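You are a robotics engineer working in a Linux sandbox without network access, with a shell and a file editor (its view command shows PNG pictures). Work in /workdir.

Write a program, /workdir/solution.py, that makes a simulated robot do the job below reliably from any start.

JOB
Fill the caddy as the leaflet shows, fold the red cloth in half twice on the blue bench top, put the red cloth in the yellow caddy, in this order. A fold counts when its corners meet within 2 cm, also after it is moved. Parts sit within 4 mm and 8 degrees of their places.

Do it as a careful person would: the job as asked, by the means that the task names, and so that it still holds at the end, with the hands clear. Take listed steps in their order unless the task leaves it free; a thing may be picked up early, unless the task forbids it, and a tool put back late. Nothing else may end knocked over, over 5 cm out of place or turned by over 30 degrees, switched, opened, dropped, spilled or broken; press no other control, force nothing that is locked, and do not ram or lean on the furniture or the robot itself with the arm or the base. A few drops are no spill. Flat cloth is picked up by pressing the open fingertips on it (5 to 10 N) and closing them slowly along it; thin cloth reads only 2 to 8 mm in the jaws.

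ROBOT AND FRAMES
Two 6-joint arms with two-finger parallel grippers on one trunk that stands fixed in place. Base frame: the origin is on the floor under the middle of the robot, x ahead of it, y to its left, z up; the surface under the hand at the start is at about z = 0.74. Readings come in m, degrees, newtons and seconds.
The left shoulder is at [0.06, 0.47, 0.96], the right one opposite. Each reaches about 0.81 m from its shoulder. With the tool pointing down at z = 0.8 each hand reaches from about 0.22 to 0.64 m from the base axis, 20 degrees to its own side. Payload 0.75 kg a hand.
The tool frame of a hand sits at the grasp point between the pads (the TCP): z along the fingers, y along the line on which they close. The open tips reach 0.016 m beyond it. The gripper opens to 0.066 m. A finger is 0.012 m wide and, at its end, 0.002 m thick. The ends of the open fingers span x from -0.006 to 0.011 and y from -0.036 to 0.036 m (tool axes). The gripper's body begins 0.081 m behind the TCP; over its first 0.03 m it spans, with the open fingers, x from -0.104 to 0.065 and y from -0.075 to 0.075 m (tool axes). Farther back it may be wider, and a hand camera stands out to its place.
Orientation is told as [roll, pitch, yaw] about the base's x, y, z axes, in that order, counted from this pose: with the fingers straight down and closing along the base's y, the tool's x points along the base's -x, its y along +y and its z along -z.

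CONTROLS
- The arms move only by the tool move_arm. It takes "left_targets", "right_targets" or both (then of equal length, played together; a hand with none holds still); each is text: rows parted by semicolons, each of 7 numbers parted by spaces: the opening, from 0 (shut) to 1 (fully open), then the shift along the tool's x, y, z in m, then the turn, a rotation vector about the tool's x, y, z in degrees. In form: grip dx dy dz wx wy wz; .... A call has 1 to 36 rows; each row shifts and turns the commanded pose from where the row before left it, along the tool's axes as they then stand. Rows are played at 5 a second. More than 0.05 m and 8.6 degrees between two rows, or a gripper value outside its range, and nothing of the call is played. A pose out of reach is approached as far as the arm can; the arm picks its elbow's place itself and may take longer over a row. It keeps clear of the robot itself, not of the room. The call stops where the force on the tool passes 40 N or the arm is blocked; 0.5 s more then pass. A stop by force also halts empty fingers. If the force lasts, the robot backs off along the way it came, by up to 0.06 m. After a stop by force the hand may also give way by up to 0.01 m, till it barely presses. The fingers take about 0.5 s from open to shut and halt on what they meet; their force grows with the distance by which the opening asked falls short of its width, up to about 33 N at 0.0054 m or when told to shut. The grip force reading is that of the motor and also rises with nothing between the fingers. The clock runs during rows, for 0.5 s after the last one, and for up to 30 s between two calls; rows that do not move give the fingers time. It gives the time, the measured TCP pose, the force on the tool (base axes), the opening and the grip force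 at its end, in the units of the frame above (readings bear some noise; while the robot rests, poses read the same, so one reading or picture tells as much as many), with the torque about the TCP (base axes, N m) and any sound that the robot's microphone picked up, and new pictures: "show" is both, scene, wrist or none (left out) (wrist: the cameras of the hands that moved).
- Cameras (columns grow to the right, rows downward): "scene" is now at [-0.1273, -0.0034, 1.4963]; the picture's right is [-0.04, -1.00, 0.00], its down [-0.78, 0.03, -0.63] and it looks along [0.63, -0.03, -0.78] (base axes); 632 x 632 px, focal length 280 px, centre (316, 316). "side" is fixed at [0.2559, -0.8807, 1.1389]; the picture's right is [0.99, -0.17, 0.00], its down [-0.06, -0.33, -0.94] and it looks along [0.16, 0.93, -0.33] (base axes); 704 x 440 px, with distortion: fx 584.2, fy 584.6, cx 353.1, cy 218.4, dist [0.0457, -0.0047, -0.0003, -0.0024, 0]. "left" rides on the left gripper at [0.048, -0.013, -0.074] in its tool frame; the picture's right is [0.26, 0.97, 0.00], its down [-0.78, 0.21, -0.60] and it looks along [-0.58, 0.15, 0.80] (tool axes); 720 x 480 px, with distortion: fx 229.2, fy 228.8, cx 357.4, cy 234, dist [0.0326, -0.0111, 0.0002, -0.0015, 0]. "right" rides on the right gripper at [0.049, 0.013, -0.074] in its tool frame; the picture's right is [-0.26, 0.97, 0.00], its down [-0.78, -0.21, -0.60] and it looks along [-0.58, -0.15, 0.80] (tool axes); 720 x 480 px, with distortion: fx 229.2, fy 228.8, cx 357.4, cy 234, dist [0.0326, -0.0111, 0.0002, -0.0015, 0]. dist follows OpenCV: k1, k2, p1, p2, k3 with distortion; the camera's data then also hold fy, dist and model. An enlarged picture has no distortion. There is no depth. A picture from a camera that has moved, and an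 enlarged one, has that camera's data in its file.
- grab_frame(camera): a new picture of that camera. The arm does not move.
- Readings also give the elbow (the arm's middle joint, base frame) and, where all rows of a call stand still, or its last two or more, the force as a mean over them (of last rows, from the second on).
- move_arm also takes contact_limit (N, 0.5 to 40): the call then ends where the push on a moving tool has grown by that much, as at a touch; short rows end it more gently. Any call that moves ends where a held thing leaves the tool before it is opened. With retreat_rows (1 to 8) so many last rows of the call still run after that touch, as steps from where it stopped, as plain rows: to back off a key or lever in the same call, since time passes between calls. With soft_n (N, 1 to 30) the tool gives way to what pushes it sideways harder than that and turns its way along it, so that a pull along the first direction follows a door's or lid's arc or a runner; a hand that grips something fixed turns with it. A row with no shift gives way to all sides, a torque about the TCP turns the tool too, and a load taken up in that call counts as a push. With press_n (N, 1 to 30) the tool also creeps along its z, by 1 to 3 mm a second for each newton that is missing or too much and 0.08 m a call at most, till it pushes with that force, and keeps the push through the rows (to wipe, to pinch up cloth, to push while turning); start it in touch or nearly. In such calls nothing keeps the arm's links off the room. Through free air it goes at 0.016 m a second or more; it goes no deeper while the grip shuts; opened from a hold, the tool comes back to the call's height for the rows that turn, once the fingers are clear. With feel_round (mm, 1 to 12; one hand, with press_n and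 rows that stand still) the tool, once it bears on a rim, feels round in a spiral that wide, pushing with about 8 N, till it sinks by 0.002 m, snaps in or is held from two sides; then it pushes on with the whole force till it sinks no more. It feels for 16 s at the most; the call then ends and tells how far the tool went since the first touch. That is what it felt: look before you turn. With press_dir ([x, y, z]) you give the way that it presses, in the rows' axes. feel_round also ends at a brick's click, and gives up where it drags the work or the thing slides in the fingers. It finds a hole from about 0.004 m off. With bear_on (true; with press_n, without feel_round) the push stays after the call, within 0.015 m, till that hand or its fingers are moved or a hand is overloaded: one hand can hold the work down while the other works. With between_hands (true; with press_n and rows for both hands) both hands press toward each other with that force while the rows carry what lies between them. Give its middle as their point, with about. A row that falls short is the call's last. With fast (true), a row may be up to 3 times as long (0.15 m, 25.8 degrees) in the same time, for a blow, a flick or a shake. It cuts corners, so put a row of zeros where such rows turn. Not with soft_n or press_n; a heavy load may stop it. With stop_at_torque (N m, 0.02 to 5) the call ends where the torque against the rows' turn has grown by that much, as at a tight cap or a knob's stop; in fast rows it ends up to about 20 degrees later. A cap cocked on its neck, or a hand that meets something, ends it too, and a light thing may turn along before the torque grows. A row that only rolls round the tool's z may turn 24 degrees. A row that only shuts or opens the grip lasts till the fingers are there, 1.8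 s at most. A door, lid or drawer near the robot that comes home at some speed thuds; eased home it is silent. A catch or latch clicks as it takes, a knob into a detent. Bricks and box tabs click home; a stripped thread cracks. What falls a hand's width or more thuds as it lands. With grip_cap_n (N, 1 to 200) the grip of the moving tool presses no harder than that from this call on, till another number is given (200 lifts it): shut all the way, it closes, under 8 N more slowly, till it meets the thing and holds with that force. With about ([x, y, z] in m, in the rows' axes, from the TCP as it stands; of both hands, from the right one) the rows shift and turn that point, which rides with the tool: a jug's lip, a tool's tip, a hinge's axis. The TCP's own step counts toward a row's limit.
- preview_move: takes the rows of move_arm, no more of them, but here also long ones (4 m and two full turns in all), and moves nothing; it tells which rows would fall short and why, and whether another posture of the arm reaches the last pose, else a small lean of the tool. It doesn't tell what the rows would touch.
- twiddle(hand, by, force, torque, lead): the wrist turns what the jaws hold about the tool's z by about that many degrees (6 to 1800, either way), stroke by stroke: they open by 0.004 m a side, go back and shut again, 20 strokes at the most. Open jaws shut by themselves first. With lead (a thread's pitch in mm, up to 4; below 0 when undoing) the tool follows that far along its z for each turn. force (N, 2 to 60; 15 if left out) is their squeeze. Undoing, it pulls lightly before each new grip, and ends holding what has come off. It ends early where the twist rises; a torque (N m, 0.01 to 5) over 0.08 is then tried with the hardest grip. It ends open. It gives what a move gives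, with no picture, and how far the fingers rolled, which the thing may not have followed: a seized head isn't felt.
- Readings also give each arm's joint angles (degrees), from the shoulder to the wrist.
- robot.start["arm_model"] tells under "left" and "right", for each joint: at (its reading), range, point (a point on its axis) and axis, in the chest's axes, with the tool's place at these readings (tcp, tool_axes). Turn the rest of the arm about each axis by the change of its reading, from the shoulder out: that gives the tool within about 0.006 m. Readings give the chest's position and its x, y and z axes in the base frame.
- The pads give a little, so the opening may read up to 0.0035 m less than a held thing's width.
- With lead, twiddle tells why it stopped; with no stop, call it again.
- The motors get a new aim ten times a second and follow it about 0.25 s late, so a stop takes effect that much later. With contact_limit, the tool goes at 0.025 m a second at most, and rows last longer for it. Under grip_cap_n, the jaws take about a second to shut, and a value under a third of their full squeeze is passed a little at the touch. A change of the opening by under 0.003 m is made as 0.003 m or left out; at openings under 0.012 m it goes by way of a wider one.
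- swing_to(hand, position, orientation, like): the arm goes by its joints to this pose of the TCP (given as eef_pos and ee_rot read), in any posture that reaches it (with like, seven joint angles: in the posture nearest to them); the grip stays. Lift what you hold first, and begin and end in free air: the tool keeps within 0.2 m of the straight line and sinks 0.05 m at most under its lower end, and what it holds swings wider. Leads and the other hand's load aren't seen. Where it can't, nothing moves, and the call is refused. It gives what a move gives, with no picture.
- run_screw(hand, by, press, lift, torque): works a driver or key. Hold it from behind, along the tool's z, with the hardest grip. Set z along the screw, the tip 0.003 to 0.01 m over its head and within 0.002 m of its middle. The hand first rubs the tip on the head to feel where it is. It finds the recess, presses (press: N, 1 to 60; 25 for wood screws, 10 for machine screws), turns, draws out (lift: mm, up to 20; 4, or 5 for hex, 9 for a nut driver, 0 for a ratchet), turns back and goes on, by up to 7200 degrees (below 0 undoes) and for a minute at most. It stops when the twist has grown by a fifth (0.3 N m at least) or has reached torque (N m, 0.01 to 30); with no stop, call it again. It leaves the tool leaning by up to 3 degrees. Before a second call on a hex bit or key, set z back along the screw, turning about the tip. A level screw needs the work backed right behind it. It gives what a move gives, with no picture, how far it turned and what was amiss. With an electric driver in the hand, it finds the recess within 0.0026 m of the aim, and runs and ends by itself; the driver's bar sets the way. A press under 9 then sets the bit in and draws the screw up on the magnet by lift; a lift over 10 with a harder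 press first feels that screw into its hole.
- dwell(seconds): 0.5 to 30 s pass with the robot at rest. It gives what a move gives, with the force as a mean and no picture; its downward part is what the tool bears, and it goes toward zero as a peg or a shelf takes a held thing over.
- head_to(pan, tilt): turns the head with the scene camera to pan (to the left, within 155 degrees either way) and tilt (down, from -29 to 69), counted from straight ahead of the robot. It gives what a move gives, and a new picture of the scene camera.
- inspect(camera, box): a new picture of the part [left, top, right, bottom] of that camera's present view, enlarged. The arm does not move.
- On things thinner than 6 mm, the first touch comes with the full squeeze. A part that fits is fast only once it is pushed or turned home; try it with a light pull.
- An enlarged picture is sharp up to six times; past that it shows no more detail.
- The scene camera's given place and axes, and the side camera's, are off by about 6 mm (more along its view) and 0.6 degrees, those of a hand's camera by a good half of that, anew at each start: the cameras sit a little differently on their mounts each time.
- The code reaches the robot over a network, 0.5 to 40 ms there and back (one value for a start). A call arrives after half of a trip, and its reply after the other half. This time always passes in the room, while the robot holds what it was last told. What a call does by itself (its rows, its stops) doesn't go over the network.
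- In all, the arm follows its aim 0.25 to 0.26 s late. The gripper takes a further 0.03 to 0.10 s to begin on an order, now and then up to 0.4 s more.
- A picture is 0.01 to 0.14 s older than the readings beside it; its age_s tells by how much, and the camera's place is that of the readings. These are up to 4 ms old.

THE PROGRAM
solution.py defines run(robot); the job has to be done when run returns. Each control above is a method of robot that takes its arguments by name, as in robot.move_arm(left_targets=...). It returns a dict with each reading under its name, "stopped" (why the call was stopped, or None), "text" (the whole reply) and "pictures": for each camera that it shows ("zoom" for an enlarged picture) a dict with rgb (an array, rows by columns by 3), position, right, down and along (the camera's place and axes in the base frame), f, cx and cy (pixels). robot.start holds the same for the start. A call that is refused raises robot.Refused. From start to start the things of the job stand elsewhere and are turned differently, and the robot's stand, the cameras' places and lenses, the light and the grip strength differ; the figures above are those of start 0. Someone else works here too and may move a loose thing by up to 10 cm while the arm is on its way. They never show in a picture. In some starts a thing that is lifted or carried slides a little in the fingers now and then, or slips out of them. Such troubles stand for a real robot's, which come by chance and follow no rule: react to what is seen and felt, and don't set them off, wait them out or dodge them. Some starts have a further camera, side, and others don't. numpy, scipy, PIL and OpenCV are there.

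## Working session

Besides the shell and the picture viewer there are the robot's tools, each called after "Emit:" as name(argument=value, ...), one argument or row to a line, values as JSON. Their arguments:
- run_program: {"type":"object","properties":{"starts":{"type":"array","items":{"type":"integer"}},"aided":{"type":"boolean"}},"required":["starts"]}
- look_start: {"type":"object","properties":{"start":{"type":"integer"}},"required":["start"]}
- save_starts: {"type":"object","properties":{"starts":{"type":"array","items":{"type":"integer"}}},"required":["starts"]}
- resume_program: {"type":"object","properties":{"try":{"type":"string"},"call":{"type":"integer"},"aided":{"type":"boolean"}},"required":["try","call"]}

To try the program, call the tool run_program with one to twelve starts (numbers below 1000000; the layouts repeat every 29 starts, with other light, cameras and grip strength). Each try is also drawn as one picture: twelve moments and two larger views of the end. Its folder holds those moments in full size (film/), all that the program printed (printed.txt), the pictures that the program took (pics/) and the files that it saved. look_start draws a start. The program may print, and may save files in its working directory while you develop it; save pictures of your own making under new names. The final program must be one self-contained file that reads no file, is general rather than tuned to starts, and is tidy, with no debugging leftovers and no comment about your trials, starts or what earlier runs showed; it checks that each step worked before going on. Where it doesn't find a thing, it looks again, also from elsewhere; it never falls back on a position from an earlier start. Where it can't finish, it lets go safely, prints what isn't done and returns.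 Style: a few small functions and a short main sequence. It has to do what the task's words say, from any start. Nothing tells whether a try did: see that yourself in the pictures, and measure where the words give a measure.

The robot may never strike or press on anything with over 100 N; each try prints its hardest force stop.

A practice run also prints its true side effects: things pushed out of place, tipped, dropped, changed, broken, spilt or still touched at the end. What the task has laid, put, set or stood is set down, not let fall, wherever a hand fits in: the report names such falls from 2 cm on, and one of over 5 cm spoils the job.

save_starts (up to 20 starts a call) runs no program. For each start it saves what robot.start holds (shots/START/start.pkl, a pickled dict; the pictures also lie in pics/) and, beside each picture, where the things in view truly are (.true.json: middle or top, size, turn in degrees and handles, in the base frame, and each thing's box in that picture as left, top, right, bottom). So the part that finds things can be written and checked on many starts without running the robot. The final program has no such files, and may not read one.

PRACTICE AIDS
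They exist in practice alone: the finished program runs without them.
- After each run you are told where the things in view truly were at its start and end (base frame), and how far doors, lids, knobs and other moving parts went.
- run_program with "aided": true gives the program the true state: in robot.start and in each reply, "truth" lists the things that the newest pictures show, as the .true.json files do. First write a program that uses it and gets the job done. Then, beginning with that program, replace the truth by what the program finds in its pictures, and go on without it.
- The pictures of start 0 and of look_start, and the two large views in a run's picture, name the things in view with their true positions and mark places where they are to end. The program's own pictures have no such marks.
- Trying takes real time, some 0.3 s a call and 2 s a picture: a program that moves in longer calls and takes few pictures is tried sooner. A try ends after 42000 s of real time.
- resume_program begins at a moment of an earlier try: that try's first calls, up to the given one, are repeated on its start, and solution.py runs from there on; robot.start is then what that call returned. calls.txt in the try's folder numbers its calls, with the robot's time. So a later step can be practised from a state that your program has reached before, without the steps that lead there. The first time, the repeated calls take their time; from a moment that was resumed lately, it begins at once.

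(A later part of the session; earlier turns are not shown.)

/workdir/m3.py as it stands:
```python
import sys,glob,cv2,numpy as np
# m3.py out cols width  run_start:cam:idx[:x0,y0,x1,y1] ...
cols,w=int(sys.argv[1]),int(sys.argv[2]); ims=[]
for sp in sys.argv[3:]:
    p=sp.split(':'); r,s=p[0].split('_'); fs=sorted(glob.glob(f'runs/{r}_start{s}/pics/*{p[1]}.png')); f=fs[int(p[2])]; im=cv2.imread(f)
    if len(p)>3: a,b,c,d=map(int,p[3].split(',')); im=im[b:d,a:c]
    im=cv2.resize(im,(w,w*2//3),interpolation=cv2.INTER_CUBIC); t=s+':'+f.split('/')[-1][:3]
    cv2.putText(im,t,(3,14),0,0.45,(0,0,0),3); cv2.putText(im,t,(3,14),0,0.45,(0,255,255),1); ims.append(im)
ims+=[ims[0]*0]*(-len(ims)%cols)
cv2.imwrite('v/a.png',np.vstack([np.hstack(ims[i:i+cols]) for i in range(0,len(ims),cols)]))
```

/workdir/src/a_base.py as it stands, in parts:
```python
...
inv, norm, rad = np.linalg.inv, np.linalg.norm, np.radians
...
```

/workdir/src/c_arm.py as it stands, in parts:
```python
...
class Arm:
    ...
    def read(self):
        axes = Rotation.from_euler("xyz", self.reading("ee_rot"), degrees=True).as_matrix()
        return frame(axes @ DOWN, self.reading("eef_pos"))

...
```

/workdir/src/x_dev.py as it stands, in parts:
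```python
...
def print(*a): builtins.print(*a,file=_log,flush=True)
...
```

View /workdir/v/a.png

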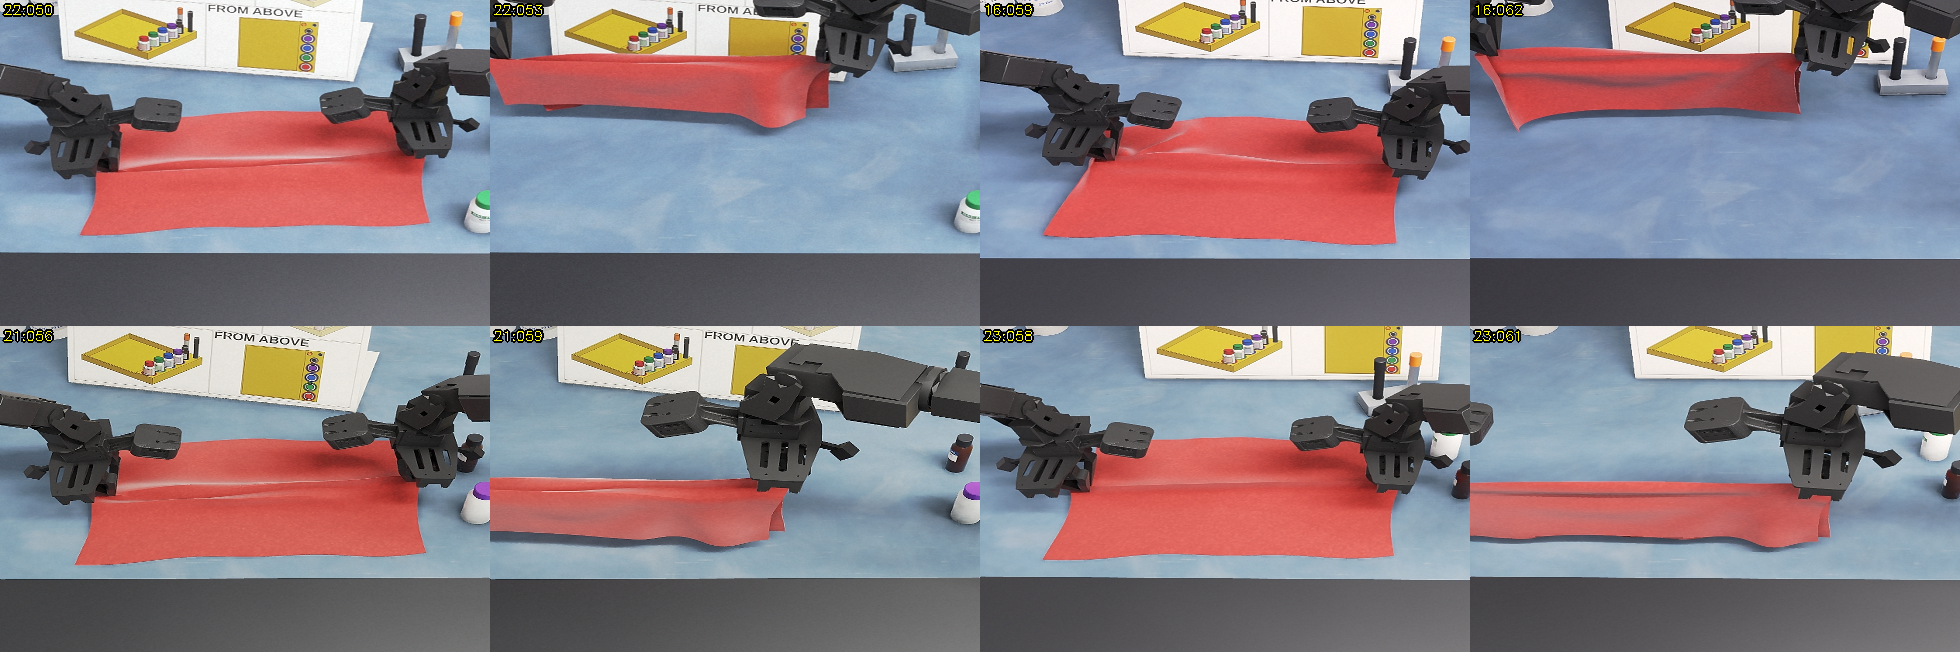

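```bash
cd /workdir; cat > f1.py <<'EOF'
import glob,re,sys,numpy as np
for r in sys.argv[1:]:
  for d in sorted(glob.glob(f'runs/{r}*')):
    t=open(d+'/log.txt').read()
    if 'FOLD1' not in t: continue
    t=t[:t.index('FOLD1')+60]
    g=lambda tag: np.array(eval(re.search(tag+r' cloth (\[\[.*?\]\])',t)[1]))
    c0,lo,up=g(''),g('1low'),g('1up')
    X=(c0[3]+c0[2]-c0[0]-c0[1])[:2]; X=X/np.linalg.norm(X)
    pl=[np.array(re.search(r'press %s t \S+ \[(.*?)\]'%s,t)[1].split(),float)*1e3 for s in 'lr']
    nip=[re.search(r'NIP %s (.*)'%s,t)[1] for s in 'lr']
    print(d[5:],re.search('FOLD1.*top \S+',t)[0][6:],'| pulled',((lo-c0)[:,:2]@X).round().astype(int),'| hang z',up[:,2],'gape',up[3,:2]-up[0,:2],up[2,:2]-up[1,:2],'| off',[round((p[:2]-c0[:,:2].mean(0))@X) for p in pl],'stops',t.count('STOP'))
EOF
python3 f1.py 036 038 039 040; python3 m3.py 4 490 040_22:zoom:8 040_22:zoom:9 040_16:zoom:8 040_16:zoom:9 040_21:zoom:8 040_21:zoom:9 040_23:zoom:8 040_23:zoom:9
```

```text
036_start12 dx 6 7 dy -14 -7 top 0.758 | pulled [ 28  23 -29 -27] | hang z [45 47 50 41] gape [  8 -20] [ 3 -8] | off [-5, 3] stops 1
036_start16 dx 2 8 dy -12 -7 top 0.756 | pulled [ 41  27 -31 -22] | hang z [57 46 49 48] gape [ 21 -10] [12 -7] | off [-1, 8] stops 1
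036_start21 dx -1 10 dy -17 -8 top 0.759 | pulled [ 42  21 -35 -19] | hang z [57 48 52 42] gape [ 13 -24] [ 10 -14] | off [-1, 4] stops 0
036_start22 dx 5 6 dy -11 -4 top 0.757 | pulled [ 44  15 -34 -18] | hang z [34 45 51 33] gape [ 12 -15] [ 3 -9] | off [0, 5] stops 0
036_start23 dx 5 8 dy -14 -8 top 0.758 | pulled [ 25  27 -27 -29] | hang z [44 44 47 39] gape [  9 -22] [ 2 -9] | off [-3, 4] stops 1
036_start28 dx 3 10 dy -13 -9 top 0.759 | pulled [ 32  21 -32 -20] | hang z [36 40 44 34] gape [  2 -17] [  5 -10] | off [-6, 5] stops 0
038_start12 dx 4 4 dy -13 -9 top 0.759 | pulled [ 29  28 -33 -30] | hang z [45 48 45 42] gape [  6 -21] [17 -6] | off [-5, 4] stops 1
038_start16 dx 6 -2 dy -14 -13 top 0.759 | pulled [ 41  26 -35 -18] | hang z [52 52 53 48] gape [ 14 -11] [19 -8] | off [-4, 6] stops 1
038_start21 dx 7 1 dy -16 -10 top 0.759 | pulled [ 30  27 -25 -22] | hang z [47 45 44 42] gape [ 18 -25] [22 -6] | off [-3, 3] stops 0
038_start22 dx 0 2 dy -6 -2 top 0.762 | pulled [ 39  29 -34 -46] | hang z [53 46 51 63] gape [ 14 -19] [22  1] | off [5, 5] stops 1
038_start23 dx 7 2 dy -14 -10 top 0.759 | pulled [ 20  22 -31 -29] | hang z [49 45 43 44] gape [  2 -23] [22 -7] | off [-3, 8] stops 0
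038_start28 dx 6 1 dy -9 -4 top 0.765 | pulled [ 39  23 -30 -18] | hang z [48 54 58 45] gape [ 12 -20] [ 9 -8] | off [-5, 4] stops 0
039_start12 dx 9 1 dy -16 -12 top 0.759 | pulled [ 26  23 -33 -29] | hang z [49 49 48 40] gape [  2 -25] [ 4 -7] | off [-6, 9] stops 0
039_start14 dx -10 16 dy -27 -9 top 0.759 | pulled [ 36  24 -26 -15] | hang z [76 42 47 43] gape [ 28 -31] [  9 -15] | off [-6, 6] stops 2
039_start16 dx 34 1 dy -17 -18 top 0.758 | pulled [ 30  29 -30 -23] | hang z [58 46 52 50] gape [ 17 -13] [  4 -11] | off [0, 6] stops 1
039_start19 dx 9 1 dy -17 -10 top 0.759 | pulled [ 32  20 -31 -25] | hang z [45 41 40 41] gape [ 11 -23] [15 -8] | off [-8, 7] stops 0
039_start21 dx 14 9 dy -11 -5 top 0.759 | pulled [ 30  23 -33 -24] | hang z [48 43 46 42] gape [ 18 -24] [ 9 -8] | off [-2, 7] stops 1
039_start22 dx -5 3 dy -2 0 top 0.763 | pulled [ 39  17 -33 -48] | hang z [49 48 52 66] gape [ 20 -11] [16 -2] | off [5, 4] stops 0
039_start23 dx 6 8 dy -14 -9 top 0.758 | pulled [ 26  30 -27 -27] | hang z [44 45 47 41] gape [ 12 -20] [  5 -11] | off [-6, 4] stops 1
040_start12 dx 6 2 dy -14 -10 top 0.759 | pulled [ 26  32 -28 -30] | hang z [47 49 46 42] gape [  7 -22] [26 -7] | off [-5, 6] stops 1
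040_start16 dx 29 3 dy 31 1 top 0.77 | pulled [ 17  25 -26 -61] | hang z [62 52 53 64] gape [75 28] [24  2] | off [-1, 5] stops 1
040_start19 dx 8 3 dy -4 -21 top 0.764 | pulled [ 35  27 -27 -23] | hang z [81 50 51 50] gape [ 34 -21] [ 17 -16] | off [-4, 3] stops 1
040_start21 dx -15 2 dy -23 -20 top 0.76 | pulled [ 35  27 -32 -17] | hang z [80 50 51 47] gape [ 34 -31] [ 14 -17] | off [-1, 4] stops 1
040_start22 dx 73 64 dy -14 -47 top 0.758 | pulled [ 44  16 -32 -18] | hang z [76 46 48 42] gape [ 16 -35] [ 22 -28] | off [0, 4] stops 0
040_start23 dx 4 8 dy -18 -8 top 0.758 | pulled [ 23  26 -30 -28] | hang z [45 47 49 42] gape [  3 -21] [  7 -13] | off [-2, 6] stops 0/workdir/f1.py:12: SyntaxWarning: invalid escape sequence '\S'
  print(d[5:],re.search('FOLD1.*top \S+',t)[0][6:],'| pulled',((lo-c0)[:,:2]@X).round().astype(int),'| hang z',up[:,2],'gape',up[3,:2]-up[0,:2],up[2,:2]-up[1,:2],'| off',[round((p[:2]-c0[:,:2].mean(0))@X) for p in pl],'stops',t.count('STOP'))
```

View /workdir/v/a.png

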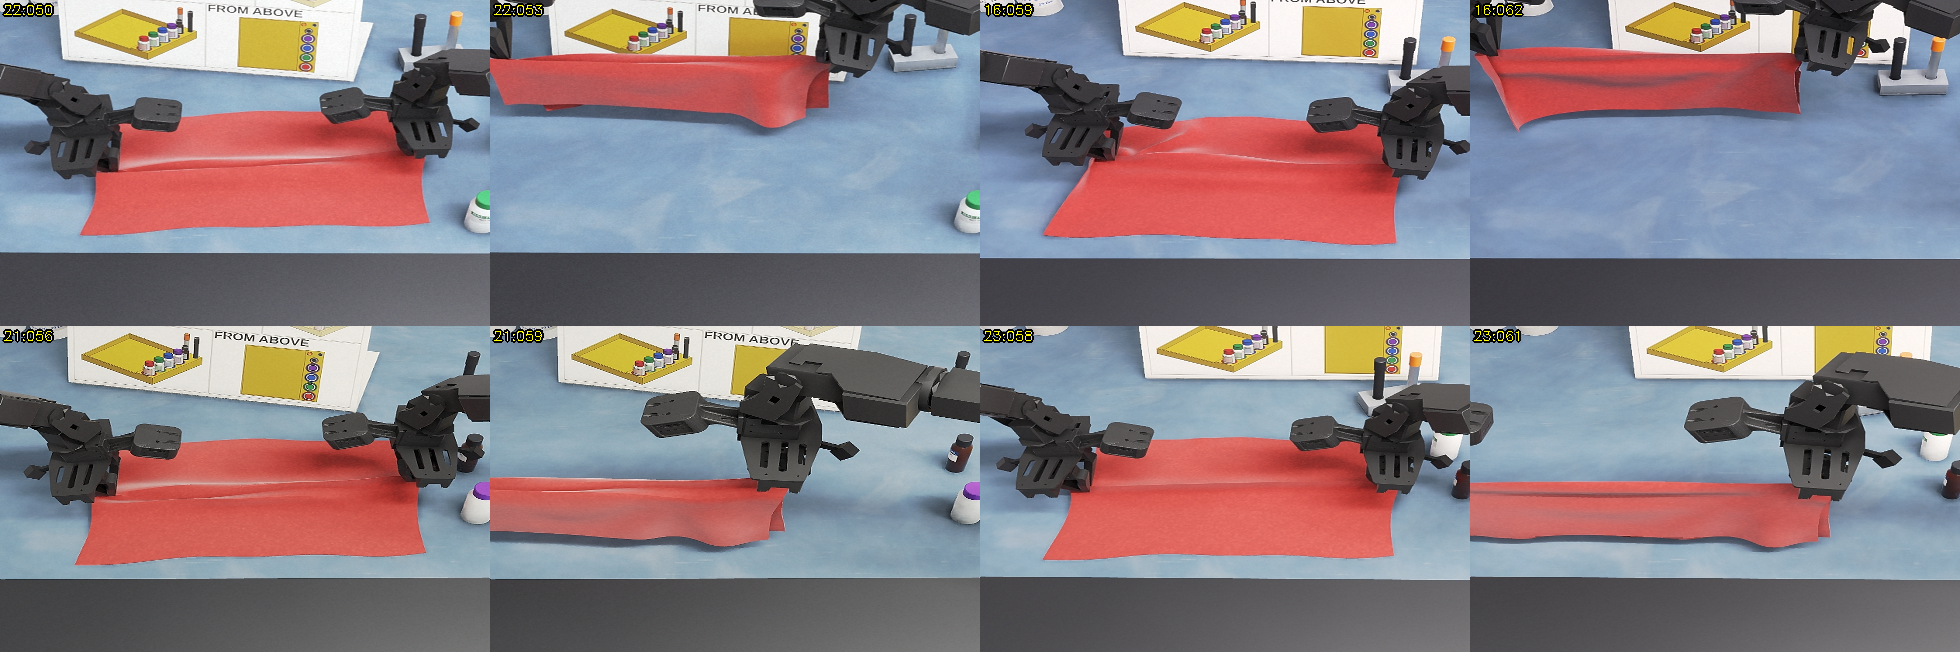

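```bash
cd /workdir; python3 m3.py 3 640 040_23:left:-1:200,40,520,253 039_12:left:-4:300,0,620,213 039_19:left:-4:300,20,620,233 042_23:left:1:200,0,560,240 042_23:left:2:200,0,560,240 042_23:left:3:200,0,560,240; grep -E 'press|half|FIRM|STOP' runs/04[12]*/log.txt | cut -c1-160
```

```text
runs/041_start23/log.txt:press l t 87.4 [0.341 0.044 0.757] [ 1.9 -2.7 -0.4 -0.3 -0.3  0.2] F [3.0, -2.6, 15.0] gap 0.043 0.2
runs/041_start23/log.txt:STOP 89.7 stopped in row 7 (left hand): the held thing left the tool; the commanded pose is now the measured one
runs/041_start23/log.txt:half [(0.0121, 0.1)]
runs/041_start23/log.txt:FIRM 0.07 [(0.0065, 9.9)] [(0.0063, 9.9)]
runs/041_start23/log.txt:FIRM 0.09 [(0.0063, 9.9)] [(0.0061, 9.6)]
runs/041_start23/log.txt:FIRM 0.055 [(0.0061, 9.6)] [(0.0046, 19.3)]
runs/042_start23/log.txt:press l t 88.1 [0.338 0.048 0.757] [-0.7  1.2 -0.4  0.3  0.   0.3] F [-1.5, 3.0, 17.6] gap 0.0427 0.1
runs/042_start23/log.txt:half [(0.0116, 0.0)]
```

View /workdir/v/a.png

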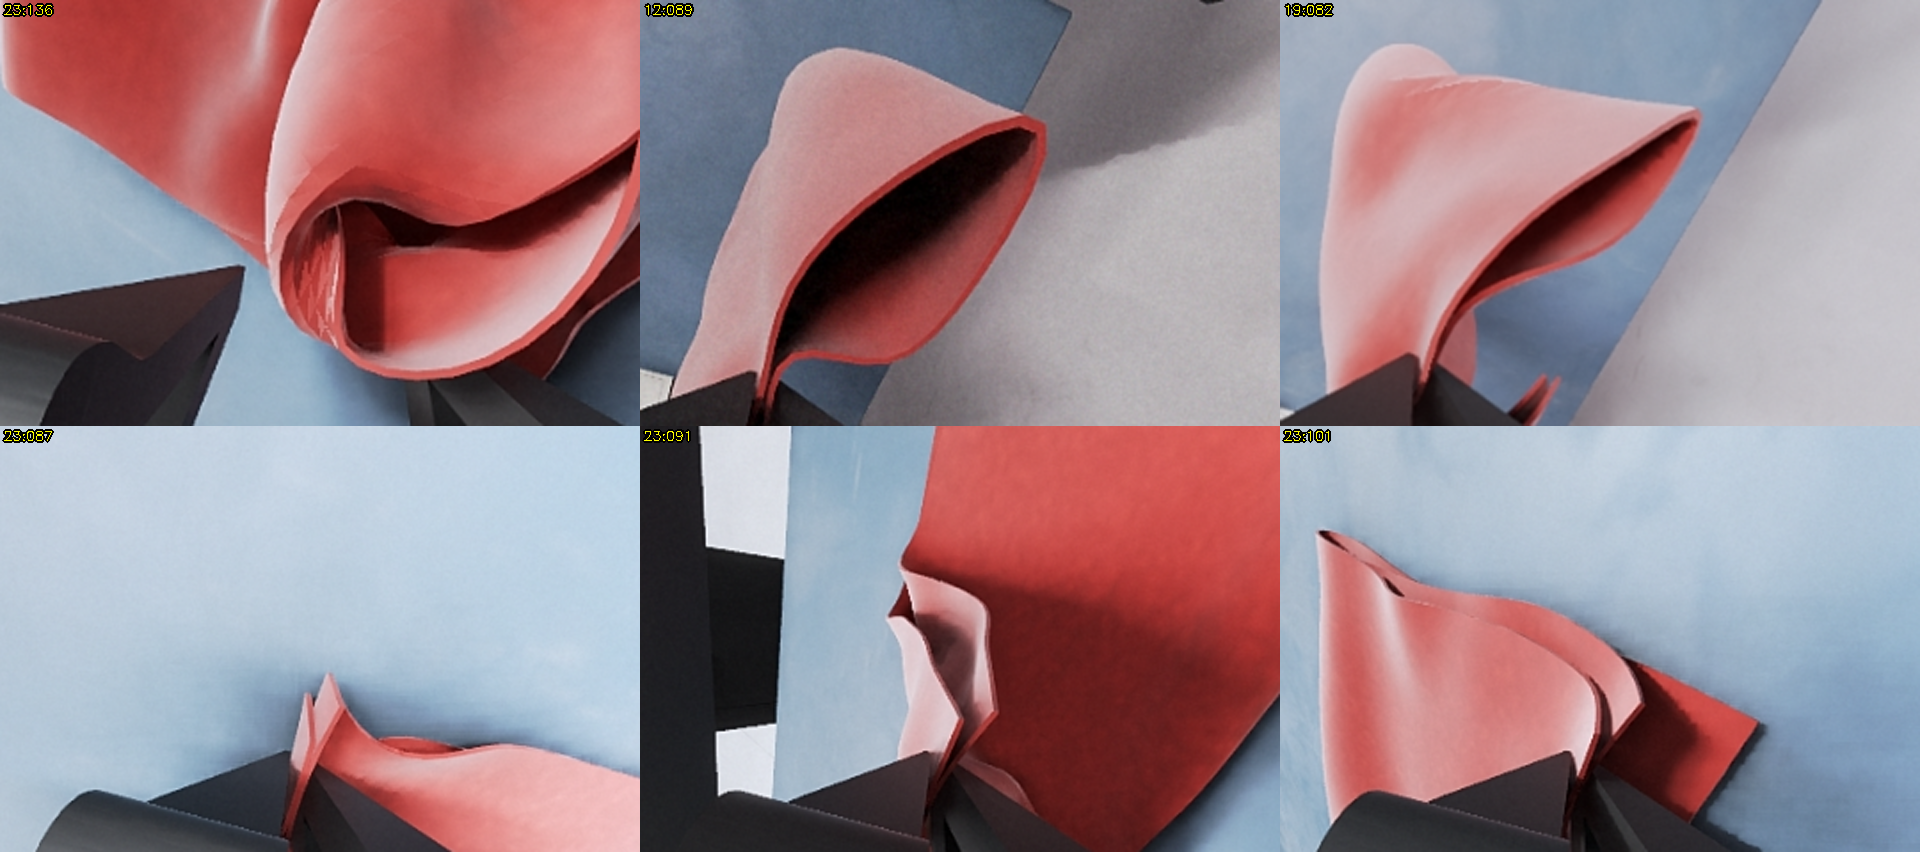

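```bash
cd /workdir; wc -l src/*.py; cat src/a_base.py src/b_view.py
```

```text
    96 src/a_base.py
   122 src/b_item.py
   185 src/b_view.py
   329 src/c_arm.py
   286 src/d_fill.py
    24 src/e1.py
    11 src/e10.py
     6 src/e11.py
    12 src/e12.py
     7 src/e13.py
    14 src/e14.py
    15 src/e15.py
    23 src/e16.py
     5 src/e17.py
     5 src/e18.py
    35 src/e19.py
    23 src/e2.py
    23 src/e20.py
     6 src/e21.py
     6 src/e22.py
     6 src/e23.py
     6 src/e24.py
    29 src/e3.py
    22 src/e4.py
    41 src/e5.py
    40 src/e6.py
    16 src/e7.py
    20 src/e8.py
    32 src/e9.py
     4 src/r1.py
    31 src/v_cloth.py
    73 src/vis0.py
    82 src/w_cloth.py
   162 src/x_cloth.py
    62 src/x_dev.py
    63 src/xlib.py
    53 src/y_cloth.py
    54 src/z_cloth.py
  2029 total
"""Fill the sampling caddy, fold the cloth twice and lay it in the caddy.

Poses are 4 x 4 matrices in the base frame; lengths are in metres.
"""
import collections
import contextlib
import itertools

import cv2
import numpy as np
from scipy.spatial.transform import Rotation

inv, norm, rad = np.linalg.inv, np.linalg.norm, np.radians
UP = np.array([0.0, 0.0, 1.0])
DOWN = np.diag([-1.0, 1.0, -1.0])   # the tool's axes with the fingers straight down
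BENCH = 0.74
RIM = 0.034                         # height of the caddy's block of holes
WALL = 0.0255                       # height of the caddy's walls
FLOOR = 0.005                       # height of the caddy's floor
HOLES = {                           # x, y and radius in the caddy's frame, as the leaflet shows
    "red": (0.1, -0.099, 0.0185), "green": (0.1, -0.052, 0.0185),
    "blue": (0.1, -0.005, 0.0185), "purple": (0.1, 0.042, 0.0185),
    "spirit": (0.1, 0.079, 0.0134), "thermometer": (0.0825, 0.109, 0.0077),
    "marker": (0.1175, 0.109, 0.0077)}


class Trouble(Exception):
    """A step did not work."""


# ---------------------------------------------------------------- geometry

def turn(vector):
    return Rotation.from_rotvec(vector).as_matrix()


def frame(axes=np.eye(3), origin=(0, 0, 0)):
    pose = np.eye(4)
    pose[:3, :3], pose[:3, 3] = axes, origin
    return pose


def nudge(step):
    """The pose of a shift and a rotation vector."""
    return frame(turn(step[3:6]), step[:3])


def twist(pose):
    return np.r_[pose[:3, 3], Rotation.from_matrix(pose[:3, :3]).as_rotvec()]


def apply(pose, points):
    return np.asarray(points) @ pose[:3, :3].T + pose[:3, 3]


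def apply_each(poses, edges):
    return np.einsum("kij,snj->skni", poses[:, :3, :3], edges) + poses[:, None, :3, 3]


def shifted(pose, by):
    return frame(pose[:3, :3], pose[:3, 3] + by)


def gap(start, goal):
    """Shift and rotation vector from one pose to another, in base axes."""
    return np.r_[(goal - start)[:3, 3], twist(goal @ inv(start))[3:]]


def blend(start, goal, share):
    step = gap(start, goal) * share
    return frame(turn(step[3:]) @ start[:3, :3], start[:3, 3] + step[:3])


def unit(vector):
    return vector / (norm(vector, axis=-1, keepdims=True) + 1e-12)


def heading(vector):
    return np.arctan2(vector[1], vector[0])


def along(angle):
    return np.array([np.cos(angle), np.sin(angle), 0.0])


def tool_pose(point, yaw, tilt=0.0):
    """The fingers lean from straight down toward `yaw` and close level, across it."""
    return frame(turn(UP * yaw) @ turn([0, -tilt, 0]) @ DOWN, point)


def slopes(function, at):
    """The value of a function and its Jacobian."""
    value = function(at)
    return value, np.stack([(function(at + 1e-5 * e) - value) / 1e-5 for e in np.eye(len(at))], 1)


# ---------------------------------------------------------------- pictures

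class View:
    """A picture with its camera's pose and lens."""

    def __init__(self, picture):
        axes = np.c_[picture["right"], picture["down"], picture["along"]]
        self.rgb = cv2.GaussianBlur(picture["rgb"].astype(np.float32), (0, 0), 0.8)
        self.told = frame(Rotation.from_matrix(axes).as_matrix(), picture["position"])
        self.pose = self.told
        self.focal = np.array([picture["f"], picture.get("fy", picture["f"])])
        self.centre = np.array([picture["cx"], picture["cy"]]) - 0.5
        self.dist = np.array(picture.get("dist", np.zeros(5)), float)

    def pixel(self, points, pose=None):
        """Where points of the base frame show; those behind the camera fall outside."""
        local = apply(inv(self.pose if pose is None else pose), points)
        x, y = (np.clip(local[..., i] / np.maximum(local[..., 2], 1e-4), -2.2, 2.2) for i in (0, 1))
        k1, k2, p1, p2, k3 = self.dist
        r = np.minimum(x * x + y * y, 4)
        return self.centre + self.focal * np.stack(
            [x * k + 2 * p1 * x * y + p2 * (r + 2 * x * x), y * k + p1 * (r + 2 * y * y) + 2 * p2 * x * y], -1)

    def on_plane(self, pixels, height):
        """The points at a given height that show at pixels of an undistorted picture."""
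        flat = (pixels - self.centre) / self.focal
        rays = np.insert(flat, 2, 1, axis=-1) @ self.pose[:3, :3].T
        return self.pose[:3, 3] + rays * (height - self.pose[2, 3]) / rays[..., 2:]

    def outline(self, mask, height):
        """The outline of the mask's largest patch, taken to lie at a given height."""
        mask = cv2.morphologyEx(mask.astype(np.uint8), cv2.MORPH_CLOSE, np.ones((3, 3)))
        patches = cv2.findContours(mask, cv2.RETR_EXTERNAL, cv2.CHAIN_APPROX_NONE)[0]
        if not patches:
            raise Trouble("nothing of that colour is in view")
        return self.on_plane(max(patches, key=cv2.contourArea)[:, 0], height)

    def box(self, points):
        """The part of the picture that holds the points."""
        pixels, size = self.pixel(points), np.array(self.rgb.shape[1::-1])
        low, high = np.clip(pixels.min(0), 0, size), np.clip(pixels.max(0), 0, size)
        half = size / 2 * np.clip(((high - low) / size).max(), 1 / 6, 1)
        middle = np.clip((low + high) / 2, half, size - half)
        return [int(round(v)) for v in np.r_[middle - half, middle + half]]


def sample(image, pixels):
    pixels = pixels.astype(np.float32)
    return cv2.remap(image, pixels[..., 0], pixels[..., 1], cv2.INTER_LINEAR, borderValue=(np.nan,) * 4)


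def yellowness(rgb):
    """From 0.2 to 0.6 on the caddy, about 0 on wood and white, below 0 on the bench."""
    red, green, blue = np.moveaxis(rgb, -1, 0)
    return (green - blue - np.abs(red - green)) / (rgb.max(-1) + 10)


def middles(ends):
    """Middle and outward normal of short edges given by the pixels of their two ends."""
    return ends.mean(0), unit((ends[1] - ends[0])[..., ::-1] * [-1, 1])


def fit_edges(project, strength, spread, reaches):
    """Fit a model's edges to a picture.

    project(x) gives the edges' ends in pixels, strength(pixels) the step across them along
    rows of pixels; spread is the prior's deviation of x. Gives x, its information matrix and
    which edges were met.
    """
    x, prior = np.zeros(len(spread)), np.diag(1 / np.square(spread))
    for reach in reaches:
        middle, normal = middles(project(x))
        steps = np.arange(-reach - 2, reach + 2.1, 0.5)
        step = np.nan_to_num(strength(middle[:, None] + steps[:, None] * normal[:, None]))
        peaks = (step[:, 1:-1] > 1) & (step[:, 1:-1] >= np.maximum(step[:, :-2], step[:, 2:]))
        steps, seen = steps[2:-2], peaks.any(1)
        best = np.argmax(peaks * (step * np.exp(-0.5 * (steps / reach) ** 2))[:, 1:-1], 1) + 1
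        before, peak, after = (step[np.arange(len(step)), best + i] for i in (-1, 0, 1))
        fine = 0.25 * np.clip((before - after) / np.minimum(before - 2 * peak + after, -1e-6), -2, 2)
        found = middle + (steps[best] + fine)[:, None] * normal
        for scale in reach / np.array([3, 3, 5, 5]):
            miss, slope = slopes(lambda y: ((project(y).mean(0) - found) * normal).sum(1), x)
            weight = seen / (2 * scale * (1 + (miss / scale) ** 2)) ** 2
            information = slope.T @ (slope * weight[:, None])
            x = x - np.linalg.solve(information + prior, slope.T @ (weight * miss) + prior @ x)
    return x, information, seen & (np.abs(miss) < reaches[-1] / 3)


# ---------------------------------------------------------------- the caddy

def caddy_edges(eye):
    """Short edges on the caddy's outline and round its holes, seen from a point; all in the caddy's frame.

    The yellow lies to their left. Also tells which of them are rims of plain holes.
    """
    corners = [(-0.13, -0.124), (0.07, -0.124), (0.13, -0.124), (0.13, 0.124), (0.07, 0.124), (-0.13, 0.124)]
    edges = []
    for a, b in itertools.pairwise(np.insert(corners + corners[:1], 2, 0, axis=1)):
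        height = 0 if np.cross(eye - a, b - a)[2] > 0 else RIM if min(a[0], b[0]) > 0 else WALL
        shares = np.arange(0.0035, norm(b - a), 0.007)
        edges += [(a + unit(b - a) * share + UP * height, unit(b - a), False) for share in shares]
    for (x, y, radius), angle in itertools.product(HOLES.values(), rad(np.arange(0, 360, 12))):
        plain = radius < 0.015
        edges.append(([x, y, RIM] + along(angle) * (radius if plain else 0.0227), along(angle - np.pi / 2), plain))
    points, ways, plain = map(np.array, zip(*edges))
    return points + 0.0005 * np.array([-1, 1])[:, None, None] * ways, plain


def best_overlap(view, poses):
    """Of many similar poses of the caddy, the one whose edges lie best on the picture's."""
    edges, plain = caddy_edges(apply(inv(poses[len(poses) // 2]), view.pose[:3, 3]))
    score = cv2.GaussianBlur(np.clip(yellowness(view.rgb), 0, 0.2), (0, 0), 2)
    middle, normal = middles(view.pixel(apply_each(poses, edges[:, ~plain])))
    return poses[np.argmax(np.nansum(sample(score, middle - 3 * normal) - sample(score, middle + 3 * normal), 1))]


def fit_caddy(view, caddy, spread=(0.01, 0.04), reaches=(24, 14, 8, 5, 3, 3)):
    """The camera pose from which the caddy looks as it does, its information, and the edges met."""
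    edges, plain = caddy_edges(apply(inv(caddy), view.pose[:3, 3]))
    edges = apply(caddy, edges)

    def strength(pixels):
        rows = sample(view.rgb, pixels)
        wide = np.pad(rows, ((0, 0), (8, 3), (0, 0)), "edge")
        yellow, red = yellowness(wide), wide[..., 0] + 1
        inner = np.minimum(yellow[:, :-15], yellow[:, 5:-10])
        fall = np.where(plain[:, None], 1 - red[:, 15:] / red[:, 5:-10], inner - yellow[:, 15:])
        return norm(rows[:, :-4] - rows[:, 4:], axis=2) / 12 * np.clip(fall / 0.08 - 1, 0, 1) * (inner > 0.06)

    x, information, met = max((fit_edges(lambda x: view.pixel(edges, view.pose @ nudge(x)), strength, np.repeat(spread, 3),
                                         reaches[first:]) for first in range(len(reaches) - 2)), key=lambda fit: fit[2].sum())
    return view.pose @ nudge(x), information, met


def find_caddy(view):
    """Search a scene picture for the caddy: its pose, and how many of its edges were met."""
    outline = view.outline(yellowness(view.rgb) > 0.17, BENCH + 0.015)
    (x, y), _, angle = cv2.minAreaRect(outline[:, :2].astype(np.float32))
    shifts, fits = np.arange(-0.021, 0.022, 0.003), []
    for quarter in (0, 90, 180, 270):
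        caddy = best_overlap(view, np.array([
            frame(turn(UP * rad(angle + quarter + off)), (x + dx, y + dy, BENCH))
            for off in (-3, -1.5, 0, 1.5, 3) for dx in shifts for dy in shifts]))
        pose, _, met = fit_caddy(view, caddy, (0.02, 0.03), (8, 5, 3, 3))
        fits.append((view.pose @ inv(pose) @ caddy, met.sum()))
    return max(fits, key=lambda fit: fit[1])


def levelled(pose):
    """The same pose, flat on the bench."""
    return frame(turn(UP * heading(pose[:, 0])), (pose[0, 3], pose[1, 3], BENCH))


# ---------------------------------------------------------------- the cloth

def redness(rgb):
    """About 0.6 on the cloth; below 0.2 on the bench, the caddy and wood."""
    red, green, blue = np.moveaxis(rgb, -1, 0)
    return (red - green - np.abs(green - blue)) / (red + 20)


def cloth_outline(view, height=BENCH + 0.002):
    return view.outline(redness(view.rgb) > 0.2, height)


def corners_of(outline):
    """An outline's four corners: near left, near right, far right, far left."""
    angle = rad((cv2.minAreaRect(outline[:, :2].astype(np.float32))[2] + 45) % 90 - 45)
    return np.array([outline[np.argmax(outline @ along(angle + way))] for way in rad([135, 225, 315, 45])])


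def fit_outline(view, outline, spread=(0.008, 0.015), reaches=(24, 12, 6, 4)):
    """The camera pose from which the cloth's outline looks as it does, its information, and the edges met."""
    red, edges = redness(view.rgb), np.stack([outline[:-12:8], outline[12::8]])

    def strength(pixels):
        rows = sample(red, pixels)
        return (rows[:, :-4] - rows[:, 4:]) / 0.1 * (sample(view.rgb.max(2), pixels)[:, 4:] > 70)

    x, information, met = fit_edges(lambda x: view.pixel(edges, view.pose @ nudge(x)),
                                    strength, np.repeat(spread, 3), reaches)
    return view.pose @ nudge(x), information, met
```

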